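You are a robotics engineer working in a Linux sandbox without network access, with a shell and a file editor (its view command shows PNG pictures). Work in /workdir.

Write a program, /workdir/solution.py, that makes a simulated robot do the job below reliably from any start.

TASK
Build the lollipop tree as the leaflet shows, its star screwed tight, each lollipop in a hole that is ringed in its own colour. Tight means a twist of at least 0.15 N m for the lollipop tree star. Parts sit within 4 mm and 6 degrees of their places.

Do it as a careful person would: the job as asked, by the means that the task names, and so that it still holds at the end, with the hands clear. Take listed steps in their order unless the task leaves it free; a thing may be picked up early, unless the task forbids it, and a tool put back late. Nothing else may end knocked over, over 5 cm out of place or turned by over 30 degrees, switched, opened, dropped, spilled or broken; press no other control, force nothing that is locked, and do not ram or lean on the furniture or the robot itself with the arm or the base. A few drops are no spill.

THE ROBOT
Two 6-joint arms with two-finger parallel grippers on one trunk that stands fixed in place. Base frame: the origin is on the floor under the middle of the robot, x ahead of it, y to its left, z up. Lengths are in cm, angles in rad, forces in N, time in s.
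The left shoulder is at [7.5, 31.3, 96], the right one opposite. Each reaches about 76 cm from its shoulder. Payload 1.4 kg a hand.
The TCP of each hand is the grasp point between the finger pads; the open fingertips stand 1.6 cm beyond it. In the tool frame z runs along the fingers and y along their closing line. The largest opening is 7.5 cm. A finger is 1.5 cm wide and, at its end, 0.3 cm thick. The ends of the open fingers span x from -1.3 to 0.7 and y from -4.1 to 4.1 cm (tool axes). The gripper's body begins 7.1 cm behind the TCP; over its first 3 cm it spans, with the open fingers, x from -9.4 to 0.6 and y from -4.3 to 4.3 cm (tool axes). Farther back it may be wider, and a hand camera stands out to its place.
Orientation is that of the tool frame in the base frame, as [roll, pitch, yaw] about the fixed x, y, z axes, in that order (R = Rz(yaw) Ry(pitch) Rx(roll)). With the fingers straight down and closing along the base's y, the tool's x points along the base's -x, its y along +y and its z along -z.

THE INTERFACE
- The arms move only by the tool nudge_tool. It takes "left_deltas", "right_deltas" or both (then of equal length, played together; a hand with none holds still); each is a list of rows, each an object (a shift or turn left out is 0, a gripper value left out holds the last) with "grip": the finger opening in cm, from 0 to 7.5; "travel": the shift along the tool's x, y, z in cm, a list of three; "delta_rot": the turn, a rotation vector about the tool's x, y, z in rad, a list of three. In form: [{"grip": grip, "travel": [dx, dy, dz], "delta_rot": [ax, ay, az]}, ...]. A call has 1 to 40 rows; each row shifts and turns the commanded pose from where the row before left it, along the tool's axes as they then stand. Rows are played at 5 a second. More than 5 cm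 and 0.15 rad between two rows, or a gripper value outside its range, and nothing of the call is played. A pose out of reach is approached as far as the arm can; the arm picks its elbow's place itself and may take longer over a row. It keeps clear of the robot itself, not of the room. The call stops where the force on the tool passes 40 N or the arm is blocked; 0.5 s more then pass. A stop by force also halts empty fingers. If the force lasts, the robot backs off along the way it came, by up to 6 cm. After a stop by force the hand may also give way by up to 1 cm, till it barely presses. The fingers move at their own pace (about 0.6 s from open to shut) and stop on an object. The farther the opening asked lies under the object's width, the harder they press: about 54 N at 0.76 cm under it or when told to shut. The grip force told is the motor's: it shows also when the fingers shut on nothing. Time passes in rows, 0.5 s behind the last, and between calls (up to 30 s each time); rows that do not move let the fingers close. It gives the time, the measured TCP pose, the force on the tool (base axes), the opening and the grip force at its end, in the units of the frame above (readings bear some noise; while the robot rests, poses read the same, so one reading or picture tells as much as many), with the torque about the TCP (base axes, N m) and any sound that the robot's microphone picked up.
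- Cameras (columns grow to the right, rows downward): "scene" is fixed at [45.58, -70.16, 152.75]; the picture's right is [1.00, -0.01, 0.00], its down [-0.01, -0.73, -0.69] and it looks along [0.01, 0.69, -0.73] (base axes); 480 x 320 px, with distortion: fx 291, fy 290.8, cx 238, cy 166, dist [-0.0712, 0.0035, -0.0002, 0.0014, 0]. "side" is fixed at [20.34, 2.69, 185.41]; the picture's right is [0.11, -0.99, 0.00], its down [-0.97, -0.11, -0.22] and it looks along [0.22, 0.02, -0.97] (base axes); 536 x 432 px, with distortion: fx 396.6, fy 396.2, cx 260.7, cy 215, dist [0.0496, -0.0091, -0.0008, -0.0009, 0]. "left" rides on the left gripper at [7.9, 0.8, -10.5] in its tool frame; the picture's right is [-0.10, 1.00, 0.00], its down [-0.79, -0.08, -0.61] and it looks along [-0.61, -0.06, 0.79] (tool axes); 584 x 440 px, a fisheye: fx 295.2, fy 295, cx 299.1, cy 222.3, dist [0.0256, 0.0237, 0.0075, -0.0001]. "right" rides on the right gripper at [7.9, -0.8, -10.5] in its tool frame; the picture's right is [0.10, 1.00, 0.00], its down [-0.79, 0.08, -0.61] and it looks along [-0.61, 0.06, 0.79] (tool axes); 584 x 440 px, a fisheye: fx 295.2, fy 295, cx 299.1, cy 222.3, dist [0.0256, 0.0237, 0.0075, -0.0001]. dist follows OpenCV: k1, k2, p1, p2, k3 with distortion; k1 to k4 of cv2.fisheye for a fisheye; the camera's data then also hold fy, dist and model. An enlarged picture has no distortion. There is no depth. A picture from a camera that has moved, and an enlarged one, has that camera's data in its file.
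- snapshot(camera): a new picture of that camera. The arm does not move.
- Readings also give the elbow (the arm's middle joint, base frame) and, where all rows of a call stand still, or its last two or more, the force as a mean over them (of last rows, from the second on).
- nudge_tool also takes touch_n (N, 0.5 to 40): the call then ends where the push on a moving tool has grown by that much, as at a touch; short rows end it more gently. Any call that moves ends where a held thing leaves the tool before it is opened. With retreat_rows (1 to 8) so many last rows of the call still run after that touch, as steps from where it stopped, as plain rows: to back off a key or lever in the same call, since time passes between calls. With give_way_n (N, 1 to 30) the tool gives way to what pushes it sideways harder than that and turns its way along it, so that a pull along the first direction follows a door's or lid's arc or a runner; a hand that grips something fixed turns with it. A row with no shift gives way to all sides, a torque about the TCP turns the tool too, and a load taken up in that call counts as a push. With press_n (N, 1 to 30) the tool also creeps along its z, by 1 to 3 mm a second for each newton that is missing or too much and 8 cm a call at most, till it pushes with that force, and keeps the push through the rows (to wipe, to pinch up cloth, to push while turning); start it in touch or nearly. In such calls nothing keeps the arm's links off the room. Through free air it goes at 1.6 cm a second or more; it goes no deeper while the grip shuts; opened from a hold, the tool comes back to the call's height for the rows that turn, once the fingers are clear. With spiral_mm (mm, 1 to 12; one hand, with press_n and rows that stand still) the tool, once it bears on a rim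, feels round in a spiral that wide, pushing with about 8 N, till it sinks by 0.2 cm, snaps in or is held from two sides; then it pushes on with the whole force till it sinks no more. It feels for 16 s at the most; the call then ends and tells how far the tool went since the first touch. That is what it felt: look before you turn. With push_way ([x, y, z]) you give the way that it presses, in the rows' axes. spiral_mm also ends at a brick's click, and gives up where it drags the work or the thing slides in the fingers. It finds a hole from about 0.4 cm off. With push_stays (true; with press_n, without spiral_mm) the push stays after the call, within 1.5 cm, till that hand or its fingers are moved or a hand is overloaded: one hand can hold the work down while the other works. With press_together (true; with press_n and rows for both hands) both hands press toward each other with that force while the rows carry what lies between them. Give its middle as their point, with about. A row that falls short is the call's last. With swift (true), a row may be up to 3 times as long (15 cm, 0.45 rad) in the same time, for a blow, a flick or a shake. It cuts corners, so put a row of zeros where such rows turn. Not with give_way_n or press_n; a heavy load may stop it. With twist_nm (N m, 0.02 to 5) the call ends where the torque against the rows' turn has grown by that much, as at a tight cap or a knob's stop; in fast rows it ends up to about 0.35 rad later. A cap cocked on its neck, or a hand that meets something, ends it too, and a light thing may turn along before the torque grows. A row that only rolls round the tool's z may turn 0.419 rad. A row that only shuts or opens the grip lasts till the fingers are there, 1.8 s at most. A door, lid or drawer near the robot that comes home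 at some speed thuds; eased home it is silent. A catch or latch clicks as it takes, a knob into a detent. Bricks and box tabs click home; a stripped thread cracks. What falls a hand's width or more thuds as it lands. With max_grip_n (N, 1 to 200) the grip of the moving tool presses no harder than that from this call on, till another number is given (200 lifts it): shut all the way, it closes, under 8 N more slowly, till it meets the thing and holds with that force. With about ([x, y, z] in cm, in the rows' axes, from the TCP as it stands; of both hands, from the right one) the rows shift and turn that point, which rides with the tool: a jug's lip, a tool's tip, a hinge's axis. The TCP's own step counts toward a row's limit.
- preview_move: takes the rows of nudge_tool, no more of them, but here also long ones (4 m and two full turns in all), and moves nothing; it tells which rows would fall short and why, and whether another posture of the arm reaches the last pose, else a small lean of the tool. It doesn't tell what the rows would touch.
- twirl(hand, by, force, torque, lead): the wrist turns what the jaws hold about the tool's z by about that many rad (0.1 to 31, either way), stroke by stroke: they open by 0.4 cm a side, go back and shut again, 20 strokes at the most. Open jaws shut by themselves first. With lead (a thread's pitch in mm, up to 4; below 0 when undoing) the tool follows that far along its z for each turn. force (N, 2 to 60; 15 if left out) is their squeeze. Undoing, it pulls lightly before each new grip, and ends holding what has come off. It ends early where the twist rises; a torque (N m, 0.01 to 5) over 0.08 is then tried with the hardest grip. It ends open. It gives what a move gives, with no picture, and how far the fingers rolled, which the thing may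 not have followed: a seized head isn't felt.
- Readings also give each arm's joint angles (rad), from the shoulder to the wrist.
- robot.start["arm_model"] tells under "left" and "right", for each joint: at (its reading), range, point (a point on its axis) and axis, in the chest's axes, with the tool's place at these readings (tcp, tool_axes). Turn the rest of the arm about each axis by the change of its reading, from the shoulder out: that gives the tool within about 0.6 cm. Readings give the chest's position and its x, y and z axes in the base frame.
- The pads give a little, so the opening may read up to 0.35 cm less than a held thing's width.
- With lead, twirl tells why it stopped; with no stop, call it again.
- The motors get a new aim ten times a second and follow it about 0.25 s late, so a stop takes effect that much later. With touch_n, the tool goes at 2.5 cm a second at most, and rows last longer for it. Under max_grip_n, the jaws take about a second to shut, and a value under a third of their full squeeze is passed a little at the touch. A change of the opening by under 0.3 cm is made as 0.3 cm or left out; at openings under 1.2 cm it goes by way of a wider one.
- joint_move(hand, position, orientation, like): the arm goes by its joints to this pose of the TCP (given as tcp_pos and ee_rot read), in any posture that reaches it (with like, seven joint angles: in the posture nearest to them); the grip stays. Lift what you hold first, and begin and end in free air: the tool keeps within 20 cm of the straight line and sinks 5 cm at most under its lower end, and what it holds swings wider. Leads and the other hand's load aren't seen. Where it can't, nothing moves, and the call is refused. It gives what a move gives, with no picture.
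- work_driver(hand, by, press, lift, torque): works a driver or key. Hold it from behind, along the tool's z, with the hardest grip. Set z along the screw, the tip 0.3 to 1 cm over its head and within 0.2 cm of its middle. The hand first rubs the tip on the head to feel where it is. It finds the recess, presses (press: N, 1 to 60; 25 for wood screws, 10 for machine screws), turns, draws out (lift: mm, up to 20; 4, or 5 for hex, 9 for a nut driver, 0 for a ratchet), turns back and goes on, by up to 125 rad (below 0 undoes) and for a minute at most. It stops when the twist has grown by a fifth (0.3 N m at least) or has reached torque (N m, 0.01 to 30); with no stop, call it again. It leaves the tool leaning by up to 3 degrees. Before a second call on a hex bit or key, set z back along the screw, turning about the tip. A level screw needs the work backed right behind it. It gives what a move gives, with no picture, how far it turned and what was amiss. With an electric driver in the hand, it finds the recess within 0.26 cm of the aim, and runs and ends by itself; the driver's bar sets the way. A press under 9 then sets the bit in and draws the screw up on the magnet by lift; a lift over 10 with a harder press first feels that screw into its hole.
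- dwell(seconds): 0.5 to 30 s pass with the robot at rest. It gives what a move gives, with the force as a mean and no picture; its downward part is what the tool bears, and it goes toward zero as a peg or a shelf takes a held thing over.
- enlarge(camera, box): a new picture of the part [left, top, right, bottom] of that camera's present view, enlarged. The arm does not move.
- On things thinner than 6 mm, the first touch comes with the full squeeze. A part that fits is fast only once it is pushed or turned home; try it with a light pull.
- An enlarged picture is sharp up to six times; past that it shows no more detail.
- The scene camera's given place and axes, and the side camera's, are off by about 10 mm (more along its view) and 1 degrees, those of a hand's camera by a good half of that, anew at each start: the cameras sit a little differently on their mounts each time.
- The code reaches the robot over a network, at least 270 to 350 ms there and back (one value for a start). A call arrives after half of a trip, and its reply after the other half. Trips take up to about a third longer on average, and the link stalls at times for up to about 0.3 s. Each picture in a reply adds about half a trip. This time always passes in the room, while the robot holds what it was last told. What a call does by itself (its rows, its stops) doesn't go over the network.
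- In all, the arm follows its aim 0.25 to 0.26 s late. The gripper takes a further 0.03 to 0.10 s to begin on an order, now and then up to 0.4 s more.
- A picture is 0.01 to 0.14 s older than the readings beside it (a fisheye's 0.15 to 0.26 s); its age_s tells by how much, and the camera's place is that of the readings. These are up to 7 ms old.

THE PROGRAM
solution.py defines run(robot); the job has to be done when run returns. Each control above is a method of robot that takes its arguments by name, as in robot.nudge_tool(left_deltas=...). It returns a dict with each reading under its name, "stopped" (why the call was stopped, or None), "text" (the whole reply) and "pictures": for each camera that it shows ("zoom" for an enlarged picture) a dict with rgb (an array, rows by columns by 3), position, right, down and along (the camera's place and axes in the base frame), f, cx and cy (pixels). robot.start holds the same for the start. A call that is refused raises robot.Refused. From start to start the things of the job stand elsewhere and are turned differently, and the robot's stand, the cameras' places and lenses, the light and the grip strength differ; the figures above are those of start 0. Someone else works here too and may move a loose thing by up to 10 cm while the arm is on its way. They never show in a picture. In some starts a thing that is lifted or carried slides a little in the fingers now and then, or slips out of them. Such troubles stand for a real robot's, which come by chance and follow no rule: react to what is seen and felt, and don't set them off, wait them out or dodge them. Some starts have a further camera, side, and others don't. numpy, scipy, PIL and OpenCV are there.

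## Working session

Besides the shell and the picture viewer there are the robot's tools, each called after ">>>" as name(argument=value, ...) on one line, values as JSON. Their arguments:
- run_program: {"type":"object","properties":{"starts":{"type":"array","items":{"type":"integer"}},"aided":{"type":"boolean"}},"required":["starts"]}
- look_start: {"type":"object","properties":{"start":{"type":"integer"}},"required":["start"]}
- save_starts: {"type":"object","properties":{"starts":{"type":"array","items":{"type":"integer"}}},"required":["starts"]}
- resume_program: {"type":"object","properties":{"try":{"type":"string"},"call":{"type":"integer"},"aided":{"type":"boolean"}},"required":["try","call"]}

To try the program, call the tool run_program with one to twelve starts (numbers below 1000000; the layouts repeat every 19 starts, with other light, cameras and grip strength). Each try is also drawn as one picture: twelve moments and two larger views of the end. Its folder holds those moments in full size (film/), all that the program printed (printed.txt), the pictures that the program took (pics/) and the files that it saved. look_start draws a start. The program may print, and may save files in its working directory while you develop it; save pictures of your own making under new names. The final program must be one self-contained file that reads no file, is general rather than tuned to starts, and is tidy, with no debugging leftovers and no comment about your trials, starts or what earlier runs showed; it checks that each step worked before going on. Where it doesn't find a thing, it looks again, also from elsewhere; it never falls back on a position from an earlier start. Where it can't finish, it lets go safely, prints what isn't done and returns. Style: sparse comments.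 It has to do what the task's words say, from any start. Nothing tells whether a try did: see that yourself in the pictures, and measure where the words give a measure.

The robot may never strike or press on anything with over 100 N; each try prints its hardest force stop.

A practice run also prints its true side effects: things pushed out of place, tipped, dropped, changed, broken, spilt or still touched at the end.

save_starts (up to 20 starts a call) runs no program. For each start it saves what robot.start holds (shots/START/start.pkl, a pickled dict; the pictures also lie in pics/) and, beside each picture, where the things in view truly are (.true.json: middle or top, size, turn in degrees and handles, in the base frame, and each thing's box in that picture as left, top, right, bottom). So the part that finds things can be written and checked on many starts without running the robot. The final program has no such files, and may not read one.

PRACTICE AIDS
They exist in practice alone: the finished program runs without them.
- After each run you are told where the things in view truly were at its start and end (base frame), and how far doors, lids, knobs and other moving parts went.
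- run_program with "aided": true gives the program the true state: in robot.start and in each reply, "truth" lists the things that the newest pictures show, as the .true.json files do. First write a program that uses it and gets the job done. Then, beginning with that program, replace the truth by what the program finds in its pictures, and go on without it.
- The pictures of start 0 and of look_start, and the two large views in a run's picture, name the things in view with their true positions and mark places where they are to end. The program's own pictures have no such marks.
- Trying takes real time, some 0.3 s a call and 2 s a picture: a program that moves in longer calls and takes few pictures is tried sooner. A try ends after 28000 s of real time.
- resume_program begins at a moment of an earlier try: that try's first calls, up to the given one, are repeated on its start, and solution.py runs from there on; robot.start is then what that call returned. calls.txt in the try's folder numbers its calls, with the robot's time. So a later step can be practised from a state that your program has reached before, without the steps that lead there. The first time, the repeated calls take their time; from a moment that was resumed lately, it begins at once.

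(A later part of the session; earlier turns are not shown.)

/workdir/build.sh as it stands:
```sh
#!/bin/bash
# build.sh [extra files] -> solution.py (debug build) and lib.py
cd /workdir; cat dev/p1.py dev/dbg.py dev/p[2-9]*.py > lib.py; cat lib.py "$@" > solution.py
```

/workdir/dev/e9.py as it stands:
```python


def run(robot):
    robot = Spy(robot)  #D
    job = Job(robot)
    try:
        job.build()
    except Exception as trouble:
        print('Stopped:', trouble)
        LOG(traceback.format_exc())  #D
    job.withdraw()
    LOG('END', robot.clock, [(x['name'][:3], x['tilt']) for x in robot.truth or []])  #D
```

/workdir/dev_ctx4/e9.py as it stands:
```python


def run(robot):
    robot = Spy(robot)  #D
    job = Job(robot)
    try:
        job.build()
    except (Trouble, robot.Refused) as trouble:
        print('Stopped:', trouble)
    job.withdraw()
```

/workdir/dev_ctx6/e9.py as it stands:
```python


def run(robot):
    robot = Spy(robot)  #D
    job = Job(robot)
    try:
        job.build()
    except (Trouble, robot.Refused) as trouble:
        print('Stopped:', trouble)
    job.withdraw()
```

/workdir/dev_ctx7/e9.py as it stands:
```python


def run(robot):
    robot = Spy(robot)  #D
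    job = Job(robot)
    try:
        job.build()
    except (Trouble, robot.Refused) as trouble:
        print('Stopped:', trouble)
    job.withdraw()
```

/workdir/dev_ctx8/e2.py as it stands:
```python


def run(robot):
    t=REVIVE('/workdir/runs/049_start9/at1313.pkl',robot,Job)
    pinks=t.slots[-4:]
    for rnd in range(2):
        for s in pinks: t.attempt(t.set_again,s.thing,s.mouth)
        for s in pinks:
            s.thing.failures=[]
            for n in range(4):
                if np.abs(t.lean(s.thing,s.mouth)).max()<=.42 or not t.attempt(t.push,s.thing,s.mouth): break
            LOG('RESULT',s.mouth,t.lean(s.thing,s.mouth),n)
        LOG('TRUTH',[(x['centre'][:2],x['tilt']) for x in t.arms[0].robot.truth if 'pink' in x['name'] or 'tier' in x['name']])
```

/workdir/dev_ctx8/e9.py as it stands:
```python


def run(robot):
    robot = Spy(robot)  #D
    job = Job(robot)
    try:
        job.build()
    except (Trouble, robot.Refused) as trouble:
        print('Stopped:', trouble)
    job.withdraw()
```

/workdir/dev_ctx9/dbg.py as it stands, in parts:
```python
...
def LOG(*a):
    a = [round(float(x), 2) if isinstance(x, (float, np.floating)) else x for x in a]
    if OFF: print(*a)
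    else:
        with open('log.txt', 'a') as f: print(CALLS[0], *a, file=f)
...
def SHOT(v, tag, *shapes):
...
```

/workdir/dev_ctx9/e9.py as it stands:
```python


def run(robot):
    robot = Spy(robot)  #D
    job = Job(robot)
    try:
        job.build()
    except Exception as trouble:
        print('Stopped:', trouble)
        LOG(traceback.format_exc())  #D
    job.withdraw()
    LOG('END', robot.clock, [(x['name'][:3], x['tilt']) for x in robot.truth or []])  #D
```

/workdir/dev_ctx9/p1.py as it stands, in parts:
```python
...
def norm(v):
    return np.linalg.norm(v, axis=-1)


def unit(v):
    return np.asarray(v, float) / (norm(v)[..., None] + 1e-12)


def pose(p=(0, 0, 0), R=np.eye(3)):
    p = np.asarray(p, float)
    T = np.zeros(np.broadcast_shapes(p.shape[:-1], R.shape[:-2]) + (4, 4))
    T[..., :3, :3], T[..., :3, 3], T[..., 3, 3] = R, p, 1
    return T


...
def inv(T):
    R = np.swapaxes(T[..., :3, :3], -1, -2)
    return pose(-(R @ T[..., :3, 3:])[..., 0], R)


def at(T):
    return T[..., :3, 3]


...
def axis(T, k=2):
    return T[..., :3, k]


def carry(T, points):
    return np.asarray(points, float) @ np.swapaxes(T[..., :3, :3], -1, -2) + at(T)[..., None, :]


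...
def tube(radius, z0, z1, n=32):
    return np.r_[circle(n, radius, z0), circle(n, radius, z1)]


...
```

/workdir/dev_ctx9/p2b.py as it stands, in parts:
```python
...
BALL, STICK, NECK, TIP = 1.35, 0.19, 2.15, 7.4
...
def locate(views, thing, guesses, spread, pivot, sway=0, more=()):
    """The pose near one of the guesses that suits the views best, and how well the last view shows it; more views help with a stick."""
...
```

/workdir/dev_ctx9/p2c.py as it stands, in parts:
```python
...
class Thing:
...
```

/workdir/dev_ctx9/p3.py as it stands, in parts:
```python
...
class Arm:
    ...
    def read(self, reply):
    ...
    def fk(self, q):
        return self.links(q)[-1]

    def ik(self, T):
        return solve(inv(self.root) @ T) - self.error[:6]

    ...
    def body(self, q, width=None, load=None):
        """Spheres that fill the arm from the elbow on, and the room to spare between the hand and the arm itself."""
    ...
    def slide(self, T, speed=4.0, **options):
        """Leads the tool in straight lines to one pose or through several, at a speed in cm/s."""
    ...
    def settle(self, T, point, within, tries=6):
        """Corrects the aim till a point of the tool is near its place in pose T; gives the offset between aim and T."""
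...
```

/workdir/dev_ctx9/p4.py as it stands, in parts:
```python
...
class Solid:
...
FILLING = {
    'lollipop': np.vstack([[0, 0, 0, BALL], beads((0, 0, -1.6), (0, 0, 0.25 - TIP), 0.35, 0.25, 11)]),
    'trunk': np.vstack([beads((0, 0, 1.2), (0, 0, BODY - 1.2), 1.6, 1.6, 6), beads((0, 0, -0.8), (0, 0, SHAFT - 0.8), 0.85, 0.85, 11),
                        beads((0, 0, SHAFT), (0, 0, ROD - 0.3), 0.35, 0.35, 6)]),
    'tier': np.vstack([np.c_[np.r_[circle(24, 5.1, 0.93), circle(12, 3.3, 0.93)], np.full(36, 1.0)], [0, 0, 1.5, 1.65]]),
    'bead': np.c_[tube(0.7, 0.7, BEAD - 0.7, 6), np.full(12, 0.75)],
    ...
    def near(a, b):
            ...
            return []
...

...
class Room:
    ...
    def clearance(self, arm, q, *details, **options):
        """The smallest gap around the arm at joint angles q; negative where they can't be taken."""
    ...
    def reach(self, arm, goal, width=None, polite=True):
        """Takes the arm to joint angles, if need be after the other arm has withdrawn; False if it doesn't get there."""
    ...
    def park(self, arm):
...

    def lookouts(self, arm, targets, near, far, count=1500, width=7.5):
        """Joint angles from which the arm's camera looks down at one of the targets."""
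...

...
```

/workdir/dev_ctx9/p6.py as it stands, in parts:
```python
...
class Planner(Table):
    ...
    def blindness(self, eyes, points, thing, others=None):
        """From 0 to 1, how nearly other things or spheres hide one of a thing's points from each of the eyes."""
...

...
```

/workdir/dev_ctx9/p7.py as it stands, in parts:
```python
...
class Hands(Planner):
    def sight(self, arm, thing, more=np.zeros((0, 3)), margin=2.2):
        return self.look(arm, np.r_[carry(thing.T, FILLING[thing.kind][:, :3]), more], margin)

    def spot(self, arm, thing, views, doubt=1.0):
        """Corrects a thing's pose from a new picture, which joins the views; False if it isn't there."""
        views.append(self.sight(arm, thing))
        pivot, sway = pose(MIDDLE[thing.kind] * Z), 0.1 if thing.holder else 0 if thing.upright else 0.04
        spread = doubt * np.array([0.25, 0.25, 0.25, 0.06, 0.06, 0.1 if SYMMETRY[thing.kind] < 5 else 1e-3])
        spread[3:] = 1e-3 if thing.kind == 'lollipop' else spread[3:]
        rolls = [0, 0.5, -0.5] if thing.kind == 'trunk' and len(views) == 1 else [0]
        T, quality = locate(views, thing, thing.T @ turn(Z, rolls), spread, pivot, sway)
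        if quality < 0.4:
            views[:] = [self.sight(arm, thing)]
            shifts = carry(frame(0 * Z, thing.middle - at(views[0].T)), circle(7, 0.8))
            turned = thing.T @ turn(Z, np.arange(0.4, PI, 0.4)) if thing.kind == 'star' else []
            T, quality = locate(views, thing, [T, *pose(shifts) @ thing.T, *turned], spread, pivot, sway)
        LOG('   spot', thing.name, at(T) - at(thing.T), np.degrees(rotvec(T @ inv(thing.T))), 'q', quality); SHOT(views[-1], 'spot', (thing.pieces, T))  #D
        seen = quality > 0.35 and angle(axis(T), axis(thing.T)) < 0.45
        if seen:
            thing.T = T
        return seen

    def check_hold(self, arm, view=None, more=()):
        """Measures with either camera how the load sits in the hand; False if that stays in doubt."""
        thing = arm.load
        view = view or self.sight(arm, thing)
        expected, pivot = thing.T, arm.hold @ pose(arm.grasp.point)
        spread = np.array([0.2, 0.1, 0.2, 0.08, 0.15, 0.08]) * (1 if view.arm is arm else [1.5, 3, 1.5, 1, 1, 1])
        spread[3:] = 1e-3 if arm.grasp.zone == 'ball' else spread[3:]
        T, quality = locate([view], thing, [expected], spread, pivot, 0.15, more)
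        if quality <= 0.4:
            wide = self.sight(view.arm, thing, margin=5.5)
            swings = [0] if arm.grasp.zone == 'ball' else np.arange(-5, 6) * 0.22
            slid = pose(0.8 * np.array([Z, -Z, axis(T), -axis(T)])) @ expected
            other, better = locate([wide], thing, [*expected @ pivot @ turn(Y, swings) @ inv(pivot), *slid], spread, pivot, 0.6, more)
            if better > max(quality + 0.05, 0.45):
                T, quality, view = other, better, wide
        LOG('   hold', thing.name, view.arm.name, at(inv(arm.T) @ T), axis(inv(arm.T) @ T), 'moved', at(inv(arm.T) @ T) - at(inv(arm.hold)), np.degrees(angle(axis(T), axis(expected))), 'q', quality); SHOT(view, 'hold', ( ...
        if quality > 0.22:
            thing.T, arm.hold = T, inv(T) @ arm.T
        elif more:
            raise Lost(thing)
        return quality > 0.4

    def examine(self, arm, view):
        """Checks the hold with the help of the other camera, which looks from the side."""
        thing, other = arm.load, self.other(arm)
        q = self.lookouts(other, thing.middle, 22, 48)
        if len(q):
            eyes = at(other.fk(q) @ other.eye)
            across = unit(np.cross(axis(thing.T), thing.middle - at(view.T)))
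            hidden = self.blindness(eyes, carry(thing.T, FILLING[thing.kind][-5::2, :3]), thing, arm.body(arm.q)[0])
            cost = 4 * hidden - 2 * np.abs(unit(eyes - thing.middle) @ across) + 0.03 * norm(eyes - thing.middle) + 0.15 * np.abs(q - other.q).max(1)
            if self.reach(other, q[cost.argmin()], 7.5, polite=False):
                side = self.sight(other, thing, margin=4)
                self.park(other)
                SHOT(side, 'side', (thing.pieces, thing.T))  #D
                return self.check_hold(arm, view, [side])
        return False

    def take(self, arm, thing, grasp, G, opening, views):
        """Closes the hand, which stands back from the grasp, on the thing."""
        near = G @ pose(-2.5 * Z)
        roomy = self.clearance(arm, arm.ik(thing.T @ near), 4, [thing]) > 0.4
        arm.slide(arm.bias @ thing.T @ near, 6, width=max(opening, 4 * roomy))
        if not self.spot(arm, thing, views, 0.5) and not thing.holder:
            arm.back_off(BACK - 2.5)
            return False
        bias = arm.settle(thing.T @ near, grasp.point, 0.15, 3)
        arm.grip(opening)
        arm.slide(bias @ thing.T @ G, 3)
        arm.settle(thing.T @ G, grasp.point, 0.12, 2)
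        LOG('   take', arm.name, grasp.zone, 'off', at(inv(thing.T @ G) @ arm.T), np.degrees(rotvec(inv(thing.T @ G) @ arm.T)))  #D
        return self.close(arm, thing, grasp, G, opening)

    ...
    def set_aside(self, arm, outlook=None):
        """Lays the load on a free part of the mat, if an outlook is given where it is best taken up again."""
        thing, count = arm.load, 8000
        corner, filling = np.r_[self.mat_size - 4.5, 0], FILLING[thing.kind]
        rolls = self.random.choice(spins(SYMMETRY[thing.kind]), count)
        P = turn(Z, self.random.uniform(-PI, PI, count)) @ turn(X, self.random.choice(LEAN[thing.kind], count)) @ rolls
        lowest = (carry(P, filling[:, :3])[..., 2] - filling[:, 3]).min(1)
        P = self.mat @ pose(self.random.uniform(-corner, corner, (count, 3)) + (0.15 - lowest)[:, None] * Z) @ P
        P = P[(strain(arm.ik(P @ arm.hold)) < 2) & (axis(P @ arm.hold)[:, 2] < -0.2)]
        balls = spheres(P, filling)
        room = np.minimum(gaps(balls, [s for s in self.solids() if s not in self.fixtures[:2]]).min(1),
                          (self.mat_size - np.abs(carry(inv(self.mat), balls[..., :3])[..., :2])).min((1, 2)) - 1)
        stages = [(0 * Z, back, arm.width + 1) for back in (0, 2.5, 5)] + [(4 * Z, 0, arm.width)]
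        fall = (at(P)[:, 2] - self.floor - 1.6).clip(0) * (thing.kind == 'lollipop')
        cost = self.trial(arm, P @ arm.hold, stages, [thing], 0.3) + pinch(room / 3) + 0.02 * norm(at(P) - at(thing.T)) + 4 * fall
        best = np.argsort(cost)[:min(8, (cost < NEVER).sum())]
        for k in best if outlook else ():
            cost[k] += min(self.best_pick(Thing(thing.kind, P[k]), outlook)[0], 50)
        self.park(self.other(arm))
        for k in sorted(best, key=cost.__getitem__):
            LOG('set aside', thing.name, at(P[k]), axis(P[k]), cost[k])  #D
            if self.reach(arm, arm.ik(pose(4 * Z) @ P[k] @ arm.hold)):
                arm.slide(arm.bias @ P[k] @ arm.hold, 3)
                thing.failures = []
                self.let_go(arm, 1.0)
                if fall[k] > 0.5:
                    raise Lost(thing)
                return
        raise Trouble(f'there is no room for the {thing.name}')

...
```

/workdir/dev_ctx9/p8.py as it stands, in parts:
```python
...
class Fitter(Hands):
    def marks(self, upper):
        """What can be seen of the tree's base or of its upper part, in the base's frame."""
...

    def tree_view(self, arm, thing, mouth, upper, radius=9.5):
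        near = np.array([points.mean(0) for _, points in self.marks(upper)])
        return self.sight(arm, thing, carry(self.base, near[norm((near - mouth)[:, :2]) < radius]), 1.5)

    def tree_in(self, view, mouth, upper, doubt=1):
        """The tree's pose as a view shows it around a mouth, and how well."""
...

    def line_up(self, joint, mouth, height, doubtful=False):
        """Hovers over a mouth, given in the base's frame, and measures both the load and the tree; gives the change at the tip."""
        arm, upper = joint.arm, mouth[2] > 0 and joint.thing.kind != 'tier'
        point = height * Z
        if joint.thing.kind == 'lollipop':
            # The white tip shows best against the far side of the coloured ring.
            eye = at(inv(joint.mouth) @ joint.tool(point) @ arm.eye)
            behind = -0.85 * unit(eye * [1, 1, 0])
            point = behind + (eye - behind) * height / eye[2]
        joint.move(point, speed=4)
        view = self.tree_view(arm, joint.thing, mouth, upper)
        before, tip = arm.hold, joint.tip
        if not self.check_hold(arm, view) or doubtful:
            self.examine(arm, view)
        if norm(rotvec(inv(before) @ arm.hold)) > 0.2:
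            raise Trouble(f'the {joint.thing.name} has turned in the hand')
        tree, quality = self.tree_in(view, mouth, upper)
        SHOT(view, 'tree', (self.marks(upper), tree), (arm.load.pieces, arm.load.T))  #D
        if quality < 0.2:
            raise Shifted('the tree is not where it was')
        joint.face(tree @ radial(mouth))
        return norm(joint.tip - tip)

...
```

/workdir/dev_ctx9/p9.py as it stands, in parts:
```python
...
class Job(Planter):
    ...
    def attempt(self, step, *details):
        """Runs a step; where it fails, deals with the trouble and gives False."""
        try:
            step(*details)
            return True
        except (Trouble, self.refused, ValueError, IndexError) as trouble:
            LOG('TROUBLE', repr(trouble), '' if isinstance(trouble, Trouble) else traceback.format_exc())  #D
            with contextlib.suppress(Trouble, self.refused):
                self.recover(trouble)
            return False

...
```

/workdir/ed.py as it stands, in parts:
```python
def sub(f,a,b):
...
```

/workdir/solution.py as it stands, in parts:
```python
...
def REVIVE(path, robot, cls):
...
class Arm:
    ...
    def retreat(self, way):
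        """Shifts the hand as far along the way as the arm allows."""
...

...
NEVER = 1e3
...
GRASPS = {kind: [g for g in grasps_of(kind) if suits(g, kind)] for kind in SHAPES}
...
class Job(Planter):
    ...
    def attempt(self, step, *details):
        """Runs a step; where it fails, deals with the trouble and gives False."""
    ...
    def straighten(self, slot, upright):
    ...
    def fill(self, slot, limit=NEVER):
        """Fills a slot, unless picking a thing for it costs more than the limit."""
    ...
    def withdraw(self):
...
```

View /workdir/a.png

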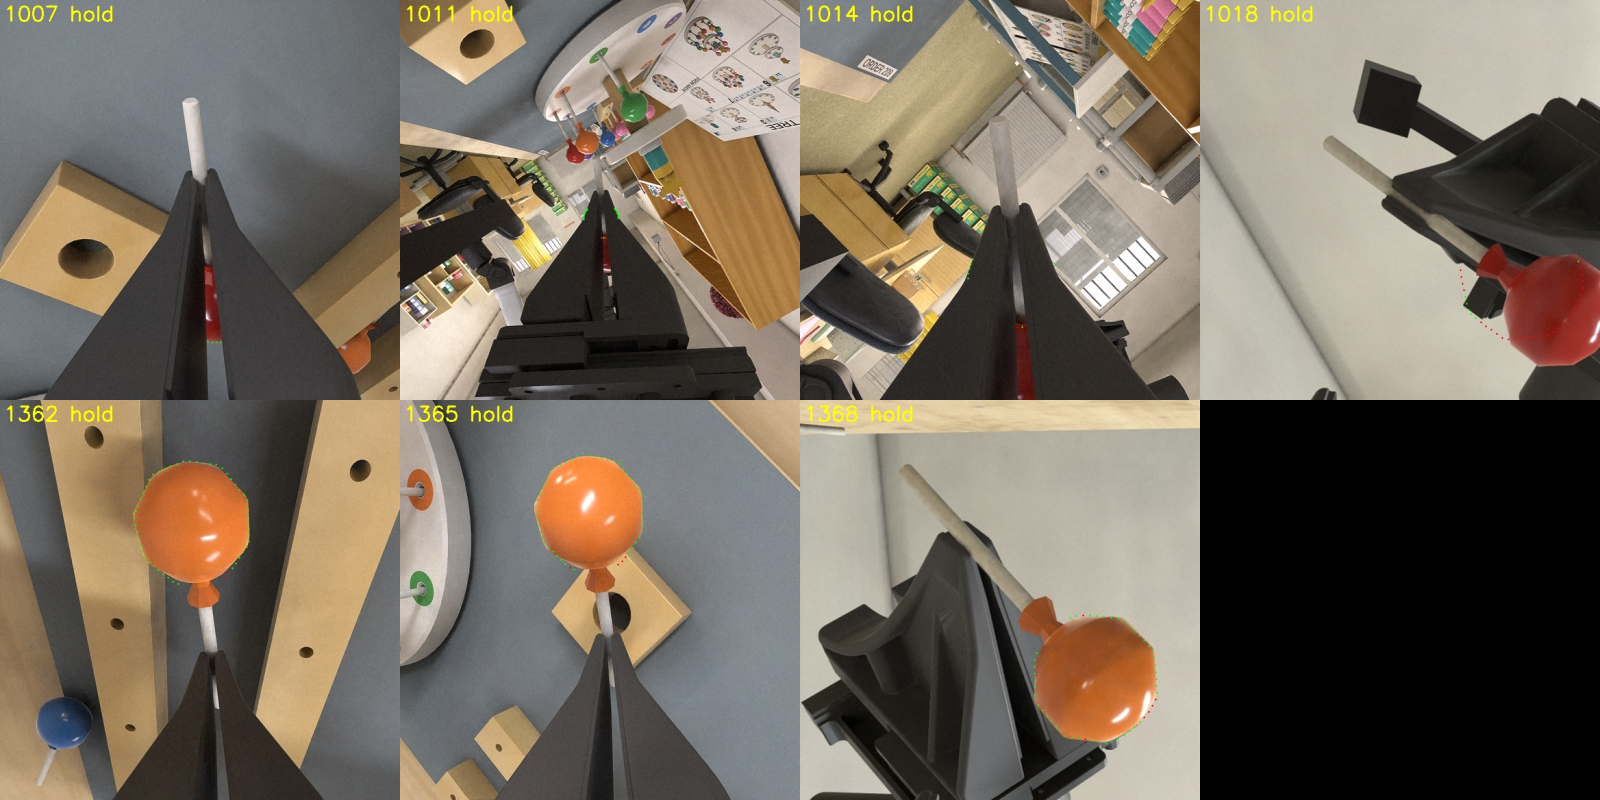

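```bash
cd /workdir && export OMP_NUM_THREADS=1 OPENBLAS_NUM_THREADS=1; cat > e.py <<'E'
from ed import sub
sub('p7', "Thing(thing.kind, P[k]), outlook", "Thing(thing.kind, P[k], thing.colour), outlook")
sub('p9', "ValueError, IndexError) as", "ValueError, LookupError) as")
sub('p7', '''    def spot(self, arm, thing, views, doubt=1.0):
        """Corrects a thing's pose from a new picture, which joins the views; False if it isn't there."""
        views.append(self.sight(arm, thing))
''', '''    def screened(self, arm, thing):
        """Whether other things keep the arm's camera from seeing a lollipop."""
        points = thing.middle - np.outer([0, 5], axis(thing.T))
        return thing.kind == 'lollipop' and self.blindness(at(arm.T @ arm.eye)[None], points, thing)[0] > 0.95

    def side_view(self, arm, thing, eye, *details):
        """A picture of a thing from the other arm, which looks across the line of sight from an eye; or None."""
        other = self.other(arm)
        q = self.lookouts(other, thing.middle, 22, 48)
        if not len(q):
            return None
        eyes = at(other.fk(q) @ other.eye)
        across = unit(np.cross(axis(thing.T), thing.middle - eye))
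        shown = FILLING[thing.kind][slice(0, 9, 4) if thing.placed else slice(-5, None, 2), :3]
        hidden = self.blindness(eyes, carry(thing.T, shown), thing, arm.body(arm.q)[0])
        cost = 4 * hidden - 2 * np.abs(unit(eyes - thing.middle) @ across) + 0.03 * norm(eyes - thing.middle) + 0.15 * np.abs(q - other.q).max(1)
        view = self.sight(other, thing, *details) if self.reach(other, q[cost.argmin()], 7.5, polite=False) else None
        self.park(other)
        return view

    def spot(self, arm, thing, views, doubt=1.0):
        """Corrects a thing's pose from a new picture, which joins the views; False if it isn't there."""
        views.append(self.sight(arm, thing))
''')
sub('p7', "def sight(self, arm, thing, more=np.zeros((0, 3)), margin=2.2):", "def sight(self, arm, thing, margin=2.2, more=np.zeros((0, 3))):")
sub('p7', "self.sight(view.arm, thing, margin=5.5)", "self.sight(view.arm, thing, 5.5)")
s=open('dev/p7.py').read()
a=s.index("        thing, other = arm.load, self.other(arm)\n        q = self.lookouts"); b=s.index("    def take(")
s=s[:a]+'''        side = self.side_view(arm, arm.load, at(view.T), 4)
        SHOT(side, 'side', (arm.load.pieces, arm.load.T)) if side else 0  #D
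        return bool(side) and self.check_hold(arm, view, [side])

'''+s[b:]
open('dev/p7.py','w').write(s)
sub('p7', '''        if seen:
            thing.T = T
        return seen
''', '''        if seen:
            thing.T = T
        return seen or thing.placed and self.screened(arm, thing)
''')
sub('p7', '''        view = view or self.sight(arm, thing)
        expected''', '''        view = view or self.sight(arm, thing)
        if view.arm is arm and arm.grasp.zone == 'stick' and axis(inv(arm.hold))[0] < -0.6:
            return False
        expected''')
sub('p7', '''        arm.slide(bias @ thing.T @ G, 3)
        arm.settle(thing.T @ G, grasp.point, 0.12, 2)
''', '''        goal = thing.T @ G @ pose(0.2 * Z * (grasp.zone == 'stick' and not thing.upright and not thing.holder))
        arm.slide(bias @ goal, 3)
        if at(inv(goal) @ arm.T)[2] < -0.8:
            # A finger has landed on something beside the thing.
            asides = goal @ pose(0.45 * np.array([Y, -Y]))
            aside = asides[self.clearance(arm, arm.ik(asides), opening, [thing]).argmax()]
            LOG('   sidestep', at(inv(goal) @ arm.T), at(inv(goal) @ aside))  #D
            arm.slide(bias @ np.array([goal @ pose(-2.5 * Z), aside @ pose(-2.5 * Z), aside]), 3)
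        arm.settle(goal, grasp.point, 0.12, 2)
''')
sub('p8', '''        return self.sight(arm, thing, carry(self.base, near[norm((near - mouth)[:, :2]) < radius]), 1.5)
''', '''        near = carry(self.base, near[norm((near - mouth)[:, :2]) < radius])
        side = self.screened(arm, thing) and self.side_view(arm, thing, at(eye or arm.T @ arm.eye), 1.5, near)
        return side or self.sight(arm, thing, 1.5, near)
'''.replace('at(eye or arm.T @ arm.eye)', 'at(before.T if before else arm.T @ arm.eye)'))
sub('p8', "def tree_view(self, arm, thing, mouth, upper, radius=9.5):\n", 'def tree_view(self, arm, thing, mouth, upper, radius=9.5, before=None):\n        """A picture of a thing and the marks around a mouth; from the other arm if the tree is in the way."""\n')
sub('p8', '''        if not self.check_hold(arm, view) or doubtful:
            self.examine(arm, view)
''', '''        if view.arm is not arm:
            self.watch(arm, [self.tree_view(arm, joint.thing, mouth, upper, before=view), view], mouth, upper)
        elif not self.check_hold(arm, view) or doubtful:
            self.examine(arm, view)
''')
sub('p8', '''    def line_up(''', '''    def watch(self, arm, views, mouth, upper):
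        """Measures the hold from pictures taken by the other arm, each of them placed by the tree's marks."""
        thing = arm.load
        for view in views:
            view.T = self.base @ inv(self.tree_in(view, mouth, upper)[0]) @ view.T
        T, quality = locate(views, thing, [thing.T], [0.3] * 3 + [1e-3] * 3, pose(), 0.15)
        LOG('   watch', at(T) - at(thing.T), np.degrees(axis(T) - axis(thing.T)), quality, [unit(at(v.T) - at(T)) for v in views])  #D
        for k, view in enumerate(views): SHOT(view, f'watch{k}', (thing.pieces + [('white', tube(STICK, -TIP, -NECK, 24))], T), (self.marks(upper), self.base))  #D
        if quality > 0.22:
            thing.T, arm.hold = T, inv(T) @ arm.T

    def line_up(''')
E
python e.py; grep -n "self.sight(" dev/p*.py; grep -n "'white'" dev/p2*.py | head; sed -n '/^def unhidden/,/^def /p' dev/p2*.py; cat dev/e2.py
```

```text
dev/p1.py:223:        return self.sight(px) @ self.T[:3, :3].T
dev/p7.py:29:        view = self.sight(other, thing, *details) if self.reach(other, q[cost.argmin()], 7.5, polite=False) else None
dev/p7.py:35:        views.append(self.sight(arm, thing))
dev/p7.py:42:            views[:] = [self.sight(arm, thing)]
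dev/p7.py:55:        view = view or self.sight(arm, thing)
dev/p7.py:63:            wide = self.sight(view.arm, thing, 5.5)
dev/p7.py:173:        own = self.sight(giver, thing)
dev/p7.py:178:        views = [self.sight(taker, thing)]
dev/p7.py:183:        self.check_hold(taker, more=[self.sight(giver, thing)])
dev/p8.py:127:        return side or self.sight(arm, thing, 1.5, near)
dev/p2a.py:7:         'wood': (0.6, 0.12, -0.5), 'table': (0.4, 0.08, -0.35), 'white': (0.001, 0, -0.1), 'mat': (-0.16, 0.02, -0.65),
dev/p2c.py:6:PAINT = {'trunk': 'wood', 'tier': 'white', 'bead': 'teal', 'star': 'yellow'}
dev/p2c.py:151:    pieces = thing.pieces + [('white', tube(STICK, -TIP, -NECK, 12))]
def unhidden(view):
    """1 where no hand is in the way."""
    def mask():
        image = np.ones(view.rgb.shape[:2], np.uint8)
        hands = np.r_[spheres(view.tool, hand(view.width)), view.others]
        hands = hands[norm(hands[:, :3] - at(view.T)) > hands[:, 3] + 2.5]
        hands = hands[(hands[:, :3] - at(view.T)) @ axis(view.T) > 1]
        for px, radius in zip(view.project(hands[:, :3]), view.f[0] * (1.1 * hands[:, 3] + 0.3) / norm(hands[:, :3] - at(view.T))):
            cv2.circle(image, tuple(px.astype(int).tolist()), int(radius), 0, -1)
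        dark = (view.tone[..., 2] < -1.0) & (norm(view.tone[..., :2]) < 0.3)
        return cv2.erode(((image > 0) | ~dark).astype(np.uint8), np.ones((3, 3), np.uint8))

    return view.kept('unhidden', mask)


# ---------------------------------------------------------------- the parts' shapes

def plate(corners, half):


def run(robot):
    t=REVIVE('/workdir/runs/049_start9/at1313.pkl',robot,Job)
    t.finish(t.slots[4:14],t.slots[14:])
    t.withdraw()
    for k in range(4):
        t.attempt(t.inspect,t.slots[4:14]);t.attempt(t.inspect,t.slots[14:])
        LOG('TRUTH',t.arms[0].robot.clock,[(x['name'][:3],x['tilt']) for x in t.arms[0].robot.truth])
        t.arms[0].robot.dwell(seconds=30)
```

```bash
cd /workdir && cat > dev/e2.py <<'E'


def run(robot):
    t=REVIVE('/workdir/runs/054_start2/at808.pkl',robot,Job)
    slot=t.slots[4]
    t.fill(slot)
    for k in range(3):
        if not slot.thing: t.fill(slot)
        th=slot.thing
        t.attempt(t.set_again,th,slot.mouth)
        t.attempt(t.inspect,[slot])
        th.failures=[]
        if not t.attempt(t.pick,th,dict.fromkeys(t.arms, np.array([g.finish for g in GRASPS['lollipop']]))): continue
        arm=th.holder; th.placed=False; slot.thing=None; arm.retreat(3*Z)
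        t.fill(slot)
    t.fill(t.slots[5]);t.fill(t.slots[6])
    if slot.thing: t.attempt(t.set_again,slot.thing,slot.mouth)
    t.withdraw()
E
./build.sh dev/e2.py; python -c "
import os;os.environ['OFF']='1'
exec(open('solution.py').read())"
```

```text
(no output)
```

>>> resume_program(try="054_start2", call=808, aided=true)

```text
start 2: the program ran to its end; ended at 2265 s after 534 calls; force stops 0; side effects: none; picture: runs/055_start2/film.png
truly, at the start (base frame, cm): lollipop tree trunk middle [37.3, 20.5, 82.9], turned -50.0 degrees; lollipop tree upper tier middle [43.3, 33.6, 76.4], turned 44.0 degrees; lollipop tree bead middle [43.0, -21.0, 76.2], turned -90.0 degrees; red ball lollipop middle [55.3, 40.5, 76.2], turned -40.0 degrees; orange ball lollipop middle [57.7, -46.1, 76.2], turned -113.0 degrees; green ball lollipop middle [54.4, -33.6, 79.3], turned -90.0 degrees; blue ball lollipop middle [66.7, 31.9, 76.2], turned -25.0 degrees; purple ball lollipop middle [66.6, -44.4, 76.2], turned -121.0 degrees; red ball lollipop middle [45.6, 19.9, 76.2], turned 46.0 degrees; orange ball lollipop middle [56.7, 19.1, 76.1], turned -172.0 degrees; green ball lollipop middle [61.6, -39.4, 79.3], turned -90.0 degrees; blue ball lollipop middle [61.6, 21.4, 79.3], turned -90.0 degrees; purple ball lollipop middle [54.6, 27.6, 79.3], turned -90.0 degrees; pink ball lollipop middle [54.6, -21.5, 79.3], turned -90.0 degrees; pink ball lollipop middle [60.5, 41.9, 76.2], turned 30.0 degrees; pink ball lollipop middle [61.4, -21.4, 79.3], turned -90.0 degrees
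truly, at the end (base frame, cm): lollipop tree trunk middle [53.3, -3.1, 83.6], turned -97.0 degrees; lollipop tree upper tier middle [53.3, -3.1, 86.5], turned -7.0 degrees; lollipop tree bead middle [53.3, -3.1, 89.4], turned -70.0 degrees; red ball lollipop middle [62.4, -3.6, 80.0], turned -87.0 degrees; orange ball lollipop middle [60.3, -8.9, 80.0], turned 144.0 degrees; green ball lollipop middle [54.3, -33.7, 79.3], turned -89.0 degrees; blue ball lollipop middle [66.7, 31.9, 76.2], turned -25.0 degrees; purple ball lollipop middle [66.6, -44.4, 76.2], turned -121.0 degrees; red ball lollipop middle [44.7, 20.1, 76.2], turned 43.0 degrees; orange ball lollipop middle [56.7, 19.1, 76.2], turned -171.0 degrees; green ball lollipop middle [61.7, -39.3, 79.3], turned -90.0 degrees; blue ball lollipop middle [61.7, 21.3, 79.3], turned -89.0 degrees; purple ball lollipop middle [60.9, 1.9, 80.0], turned -138.0 degrees; pink ball lollipop middle [54.5, -21.5, 79.3], turned -90.0 degrees; pink ball lollipop middle [60.5, 41.9, 76.2], turned 30.0 degrees; pink ball lollipop middle [61.3, -21.3, 79.3], turned -90.0 degrees
Not done: blue (missing), green (missing), green (missing), blue (missing), orange (missing), purple (missing), red (missing), pink (missing), pink (missing), pink (missing), pink (missing)
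```

```bash
cd /workdir; grep -E "TROUBLE|FILLED|OPEN| pick |hand over|set aside|stop |watch|LEAN|sidestep|take|width| ball \[|SEEN" runs/055_start2/log.txt | sed 's/  */ /g' | cut -c1-200
```

```text
0 pick red lollipop 27.17 right ball [ 40.47 -11. 76.54] axis in tool [-0.98 0. -0.17] 4.22 0
8 take right ball off [-0.01 -0. 0.14] [ 0.28 0.09 -0.38]
9 width 2.55 2.62 53.8
11 hand over red lollipop to left stick axis in tool [-0.87 0. 0.5 ] [ 45.94 -24.84 88.19] 1364.9
22 take left stick off [ 0.02 -0.12 0.03] [ 0.07 -0.25 -0.55]
23 width 0.24 0.38 54.0
29 hand over red lollipop to right ball axis in tool [-0.13 0.64 -0.75] [ 43.83 -21.09 83.67] 1395.1
43 take right ball off [ 0.02 0.03 -0.11] [-0.49 -0.12 -0.02]
44 width 2.45 2.62 53.8
63 watch [0.15 0.16 0.05] [ 0.19 -2.41 -0.04] 0.71 [array([-0.05, 0.72, 0.69]), array([-0.3 , 0.68, 0.67])]
74 watch [-0.01 0.04 -0.07] [-0.68 -0.31 -0. ] 0.71 [array([-0.44, 0.68, 0.59]), array([0.05, 0.7 , 0.71])]
84 ball [-0.04 0.08 5.8 ] from [-0.09 0.27 5.82] q 0.43
85 release 3 1.6 [ 0.4 0.24 1.75 -0.31] closing [0.16 0.7 0.69] ball [-0.03 -0.4 5.72] axis [-0.26 -3.81]
92 ball [-0.07 -0.59 5.8 ] from [-0.04 -0.75 5.95] q 0.79
92 LEAN red lollipop [-0.07 -0.59 5.8 ] truth ([62.0, -3.9, 80.0], 5, -87.0) 1512.5
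92 FILLED red [8.8 0. 0. ] 1512.5
92 pick red lollipop 8.46 right ball [62.33 -5.47 83.26] axis in tool [-0.38 0.64 -0.66] 4.22 1512.5
101 take right ball off [0.11 0.02 0.01] [-0.24 -0.11 0.11]
102 width 2.48 2.62 54.2
103 ball [ 0.05 -0.43 5.8 ] from [ 0.02 -0.43 5.77] q 0.28
104 release 3 1.6 [998.53 4.09 999.16 0.98] closing [-0.26 0.67 0.7 ] ball [ 0.09 -0.53 5.88] axis [-0.13 -4.48]
107 ball [ 0.06 -0.45 5.8 ] from [ 0.14 -0.35 5.77] q 0.53
107 LEAN red lollipop [ 0.06 -0.45 5.8 ] truth ([62.0, -3.9, 80.0], 5, -87.0) 1530.3
125 ball [-0.06 -0.61 5.8 ] from [ 0.12 -0.24 5.7 ] q 0.88
125 ball [ 0.03 -0.6 5.8 ] from [ 0.13 -0.27 5.7 ] q 0.53
125 ball [-0.05 -0.53 5.8 ] from [ 0.14 -0.39 5.74] q 0.91
125 SEEN red [8.8 0. 0. ] [-0.05 -0.57] [-0.06 -0.61] [-0.05 -0.53] truth ([62.0, -3.9, 80.0], 5, -87.0)
125 pick red lollipop 8.69 right ball [62.36 -5.45 83.26] axis in tool [-0.38 0.64 -0.66] 4.22 1562.2
135 take right ball off [ 0.04 -0.08 0. ] [-0.16 -0.01 0.18]
136 width 2.48 2.62 54.1
150 watch [-0.17 0. 0.06] [ 0.24 -0.85 -0.01] 0.58 [array([-0.06, 0.63, 0.77]), array([-0.37, 0.71, 0.6 ])]
160 ball [-0.08 0.11 5.8 ] from [-0.05 0.14 5.99] q 0.12
161 release 3 1.6 [ 2.04 999.97 999.32 0.32] closing [-0.21 0.7 0.68] ball [-0.01 -0.29 5.87] axis [-0.16 -3.87]
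168 ball [-0.21 -0.56 5.8 ] from [-0.03 -0.14 5.78] q 0.54
168 LEAN red lollipop [-0.21 -0.56 5.8 ] truth ([62.0, -3.9, 80.0], 5, -92.0) 1640.8
168 FILLED red [8.8 0. 0. ] 1640.8
168 pick red lollipop 10.88 right ball [62.2 -5.43 83.26] axis in tool [-0.13 0.64 -0.75] 4.22 1640.8
181 take right ball off [-0.08 0.04 -0. ] [-0.43 -0.14 -0.25]
182 width 2.48 2.62 54.3
187 ball [-0.1 -0.64 5.81] from [-0.19 -0.45 5.7 ] q 0.64
188 release 3 1.6 [ 0.71 999.22 999.14 0.05] closing [0.31 0.65 0.7 ] ball [-0.03 -0.58 5.82] axis [-0.24 -4.52]
195 ball [-0.13 -0.58 5.8 ] from [ 0.01 -0.6 5.79] q 0.86
195 LEAN red lollipop [-0.13 -0.58 5.8 ] truth ([62.0, -3.8, 80.0], 5, -93.0) 1682.8
205 ball [-0.06 -0.52 5.8 ] from [-0.13 -0.58 5.8 ] q 0.39
205 ball [-0.13 -0.48 5.8 ] from [-0.18 -0.44 5.77] q 0.87
205 SEEN red [8.8 0. 0. ] [-0.13 -0.48] [-0.13 -0.48] truth ([62.0, -3.8, 80.0], 5, -93.0)
205 pick red lollipop 10.9 right ball [62.29 -5.36 83.26] axis in tool [-0.13 0.64 -0.75] 4.22 1699.2
218 take right ball off [ 0.04 -0.12 0.13] [-0.18 -0.03 0.05]
219 width 2.48 2.62 53.5
233 watch [ 0.05 -0.11 0.09] [ 1.64 -1.93 -0.05] 0.29 [array([-0.34, 0.73, 0.59]), array([-0.46, 0.66, 0.59])]
256 watch [-0.14 0.01 -0.04] [0. 0. 0.] 0.19 [array([-0.03, 0.7 , 0.71]), array([-0.51, 0.66, 0.55])]
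273 ball [-0.17 -0.11 5.81] from [-0.05 0.12 5.9 ] q 0.79
274 release 3 1.6 [ 4.7 999.88 999.19 -0.18] closing [0.29 0.7 0.65] ball [-0.1 -0.43 5.73] axis [-0.06 -3.44]
281 ball [-0.24 -0.6 5.8 ] from [-0.18 -0.38 5.7 ] q 0.8
281 LEAN red lollipop [-0.24 -0.6 5.8 ] truth ([61.9, -3.8, 80.0], 5, -91.0) 1840.1
281 FILLED red [8.8 0. 0. ] 1840.1
281 pick red lollipop 10.85 right ball [62.17 -5.47 83.25] axis in tool [-0.13 0.64 -0.75] 4.22 1840.1
292 take right ball off [-0.04 0.01 0.04] [-0.29 -0.17 -0.13]
293 width 2.48 2.62 54.3
298 ball [-0.1 -0.73 5.8 ] from [-0.15 -0.83 5.92] q 0.76
299 release 3 1.6 [ 1.27 999.3 999.16 0.01] closing [0.31 0.66 0.69] ball [ 0.01 -0.55 5.76] axis [-0.03 -4.31]
306 ball [-0.26 -0.62 5.8 ] from [-0.11 -0.16 5.58] q 0.51
306 LEAN red lollipop [-0.26 -0.62 5.8 ] truth ([61.9, -3.8, 80.0], 6, -91.0) 1878.8
324 ball [-0.23 -0.53 5.8 ] from [-0.24 -0.6 5.73] q 0.91
324 ball [-0.25 -0.59 5.8 ] from [-0.2 -0.45 5.7 ] q 0.87
324 ball [-0.27 -0.55 5.8 ] from [-0.13 -0.41 5.7 ] q 0.9
324 SEEN red [8.8 0. 0. ] [-0.25 -0.55] [-0.23 -0.53] [-0.25 -0.59] [-0.27 -0.55] truth ([61.9, -3.8, 80.0], 6, -91.0)
324 pick red lollipop 10.98 right ball [62.16 -5.42 83.26] axis in tool [-0.13 0.64 -0.75] 4.22 1909.8
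340 take right ball off [ 0.02 -0.2 0.14] [0.01 0.16 0.12]
341 width 2.52 2.62 53.9
355 watch [-0.03 0.02 0.05] [ 1.2 -1.54 -0.03] 0.43 [array([-0.43, 0.68, 0.59]), array([-0.16, 0.75, 0.64])]
375 ball [-0.35 0.06 5.8 ] from [-0.11 0.24 5.84] q 0.61
376 release 3 1.6 [998.57 1.74 1.47 -0.28] closing [0.31 0.68 0.67] ball [-0.04 -0.46 5.7 ] axis [-0.01 -3.21]
383 ball [ 0.4 -0.59 5.8 ] from [-0.05 -0.4 5.59] q 0.81
383 LEAN red lollipop [ 0.4 -0.59 5.8 ] truth ([62.3, -3.9, 80.0], 6, -89.0) 2016.9
383 FILLED red [8.8 0. 0. ] 2016.9
383 pick purple lollipop 3.04 left ball [55.82 26.54 82.63] axis in tool [-0.26 -0.64 -0.72] 4.22 2016.9
395 take left ball off [ 0.07 -0.11 -0.04] [-0.2 0.24 -0.18]
396 width 2.45 2.62 54.0
410 ball [0.07 0.01 5.81] from [0.03 0.1 5.84] q 0.6
411 release 0 1.6 [ -0.95 -0.12 999.2 -0.01] closing [ 0.28 0.69 -0.67] ball [ 0.4 -0.02 5.83] axis [3.73 0.05]
414 ball [ 0.63 -0.02 5.8 ] from [ 0.32 -0.05 5.81] q 0.89
414 LEAN purple lollipop [ 0.63 -0.02 5.8 ] truth ([60.9, 1.9, 80.0], 5, -138.0) 2062.8
414 FILLED purple [7.12 5.17 0. ] 2062.8
414 pick orange lollipop 10.75 right ball [ 54.12 -46.27 76.54] axis in tool [ 0.94 0. -0.34] 4.22 2062.8
426 take right ball off [ 0.39 -0.13 0.24] [ 0.02 0.44 -0.05]
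427 width 2.52 2.62 54.6
429 hand over orange lollipop to left stick axis in tool [ 1. 0. -0.] [43.23 15.16 85.37] 2085.5
447 take left stick off [0.11 0.02 0.03] [ 0.09 0.38 -0.22]
448 width 0.24 0.38 53.8
454 hand over orange lollipop to right ball axis in tool [-0. 0.64 -0.77] [46.9 15.21 85.26] 2131.0
466 take right ball off [0.09 0.4 0.03] [-0.38 0.09 -0.03]
467 width 2.45 2.62 54.2
502 ball [ 0.06 -0.08 5.8 ] from [ 0.05 -0.07 5.88] q 0.79
503 release 0 1.6 [-1.09 0.18 -0.76 -0.6 ] closing [-0.04 0.78 0.63] ball [ 0.6 -0. 5.79] axis [3.99 0.4 ]
506 ball [0.46 0.1 5.8 ] from [0.48 0.01 5.7 ] q 0.84
506 LEAN orange lollipop [0.46 0.1 5.8 ] truth ([60.4, -8.8, 80.0], 4, 144.0) 2221.7
506 FILLED orange [ 7.12 -5.17 0. ] 2221.7
506 pick red lollipop 29.21 right ball [62.81 -5.5 83.26] axis in tool [-0.43 0.5 -0.75] 3.42 2221.7
518 take right ball off [-0.2 0.21 0.13] [-0.57 -0.62 -0.16]
519 width 2.48 2.62 53.3
524 ball [ 0.48 -0.33 5.8 ] from [ 0.38 -0.49 5.71] q 0.48
525 release 0 1.6 [998.81 999.44 999.04 999.38] closing [0.16 0.82 0.55] ball [ 0.39 -0.12 5.71] axis [ 3.6 -0.71]
532 ball [ 0.53 -0.01 5.8 ] from [ 0.39 -0.4 5.91] q 0.64
532 LEAN red lollipop [ 0.53 -0.01 5.8 ] truth ([62.4, -3.6, 80.0], 5, -87.0) 2260.1
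```

```bash
cd /workdir && cat > e.py <<'E'
from ed import sub
sub('p9', '''                if not slot.thing and (limit == NEVER or not hinders):
                    self.fill(slot, limit)
''', '''                if not slot.thing and (limit == NEVER or not hinders) and self.fill(slot, limit) and slot.mouth[0] > 6:
                    self.straighten(slot, False)
''')
E
python e.py; ./build.sh dev/e9.py; python -c "
import os;os.environ['OFF']='1'
exec(open('solution.py').read())"
```

```text
(no output)
```

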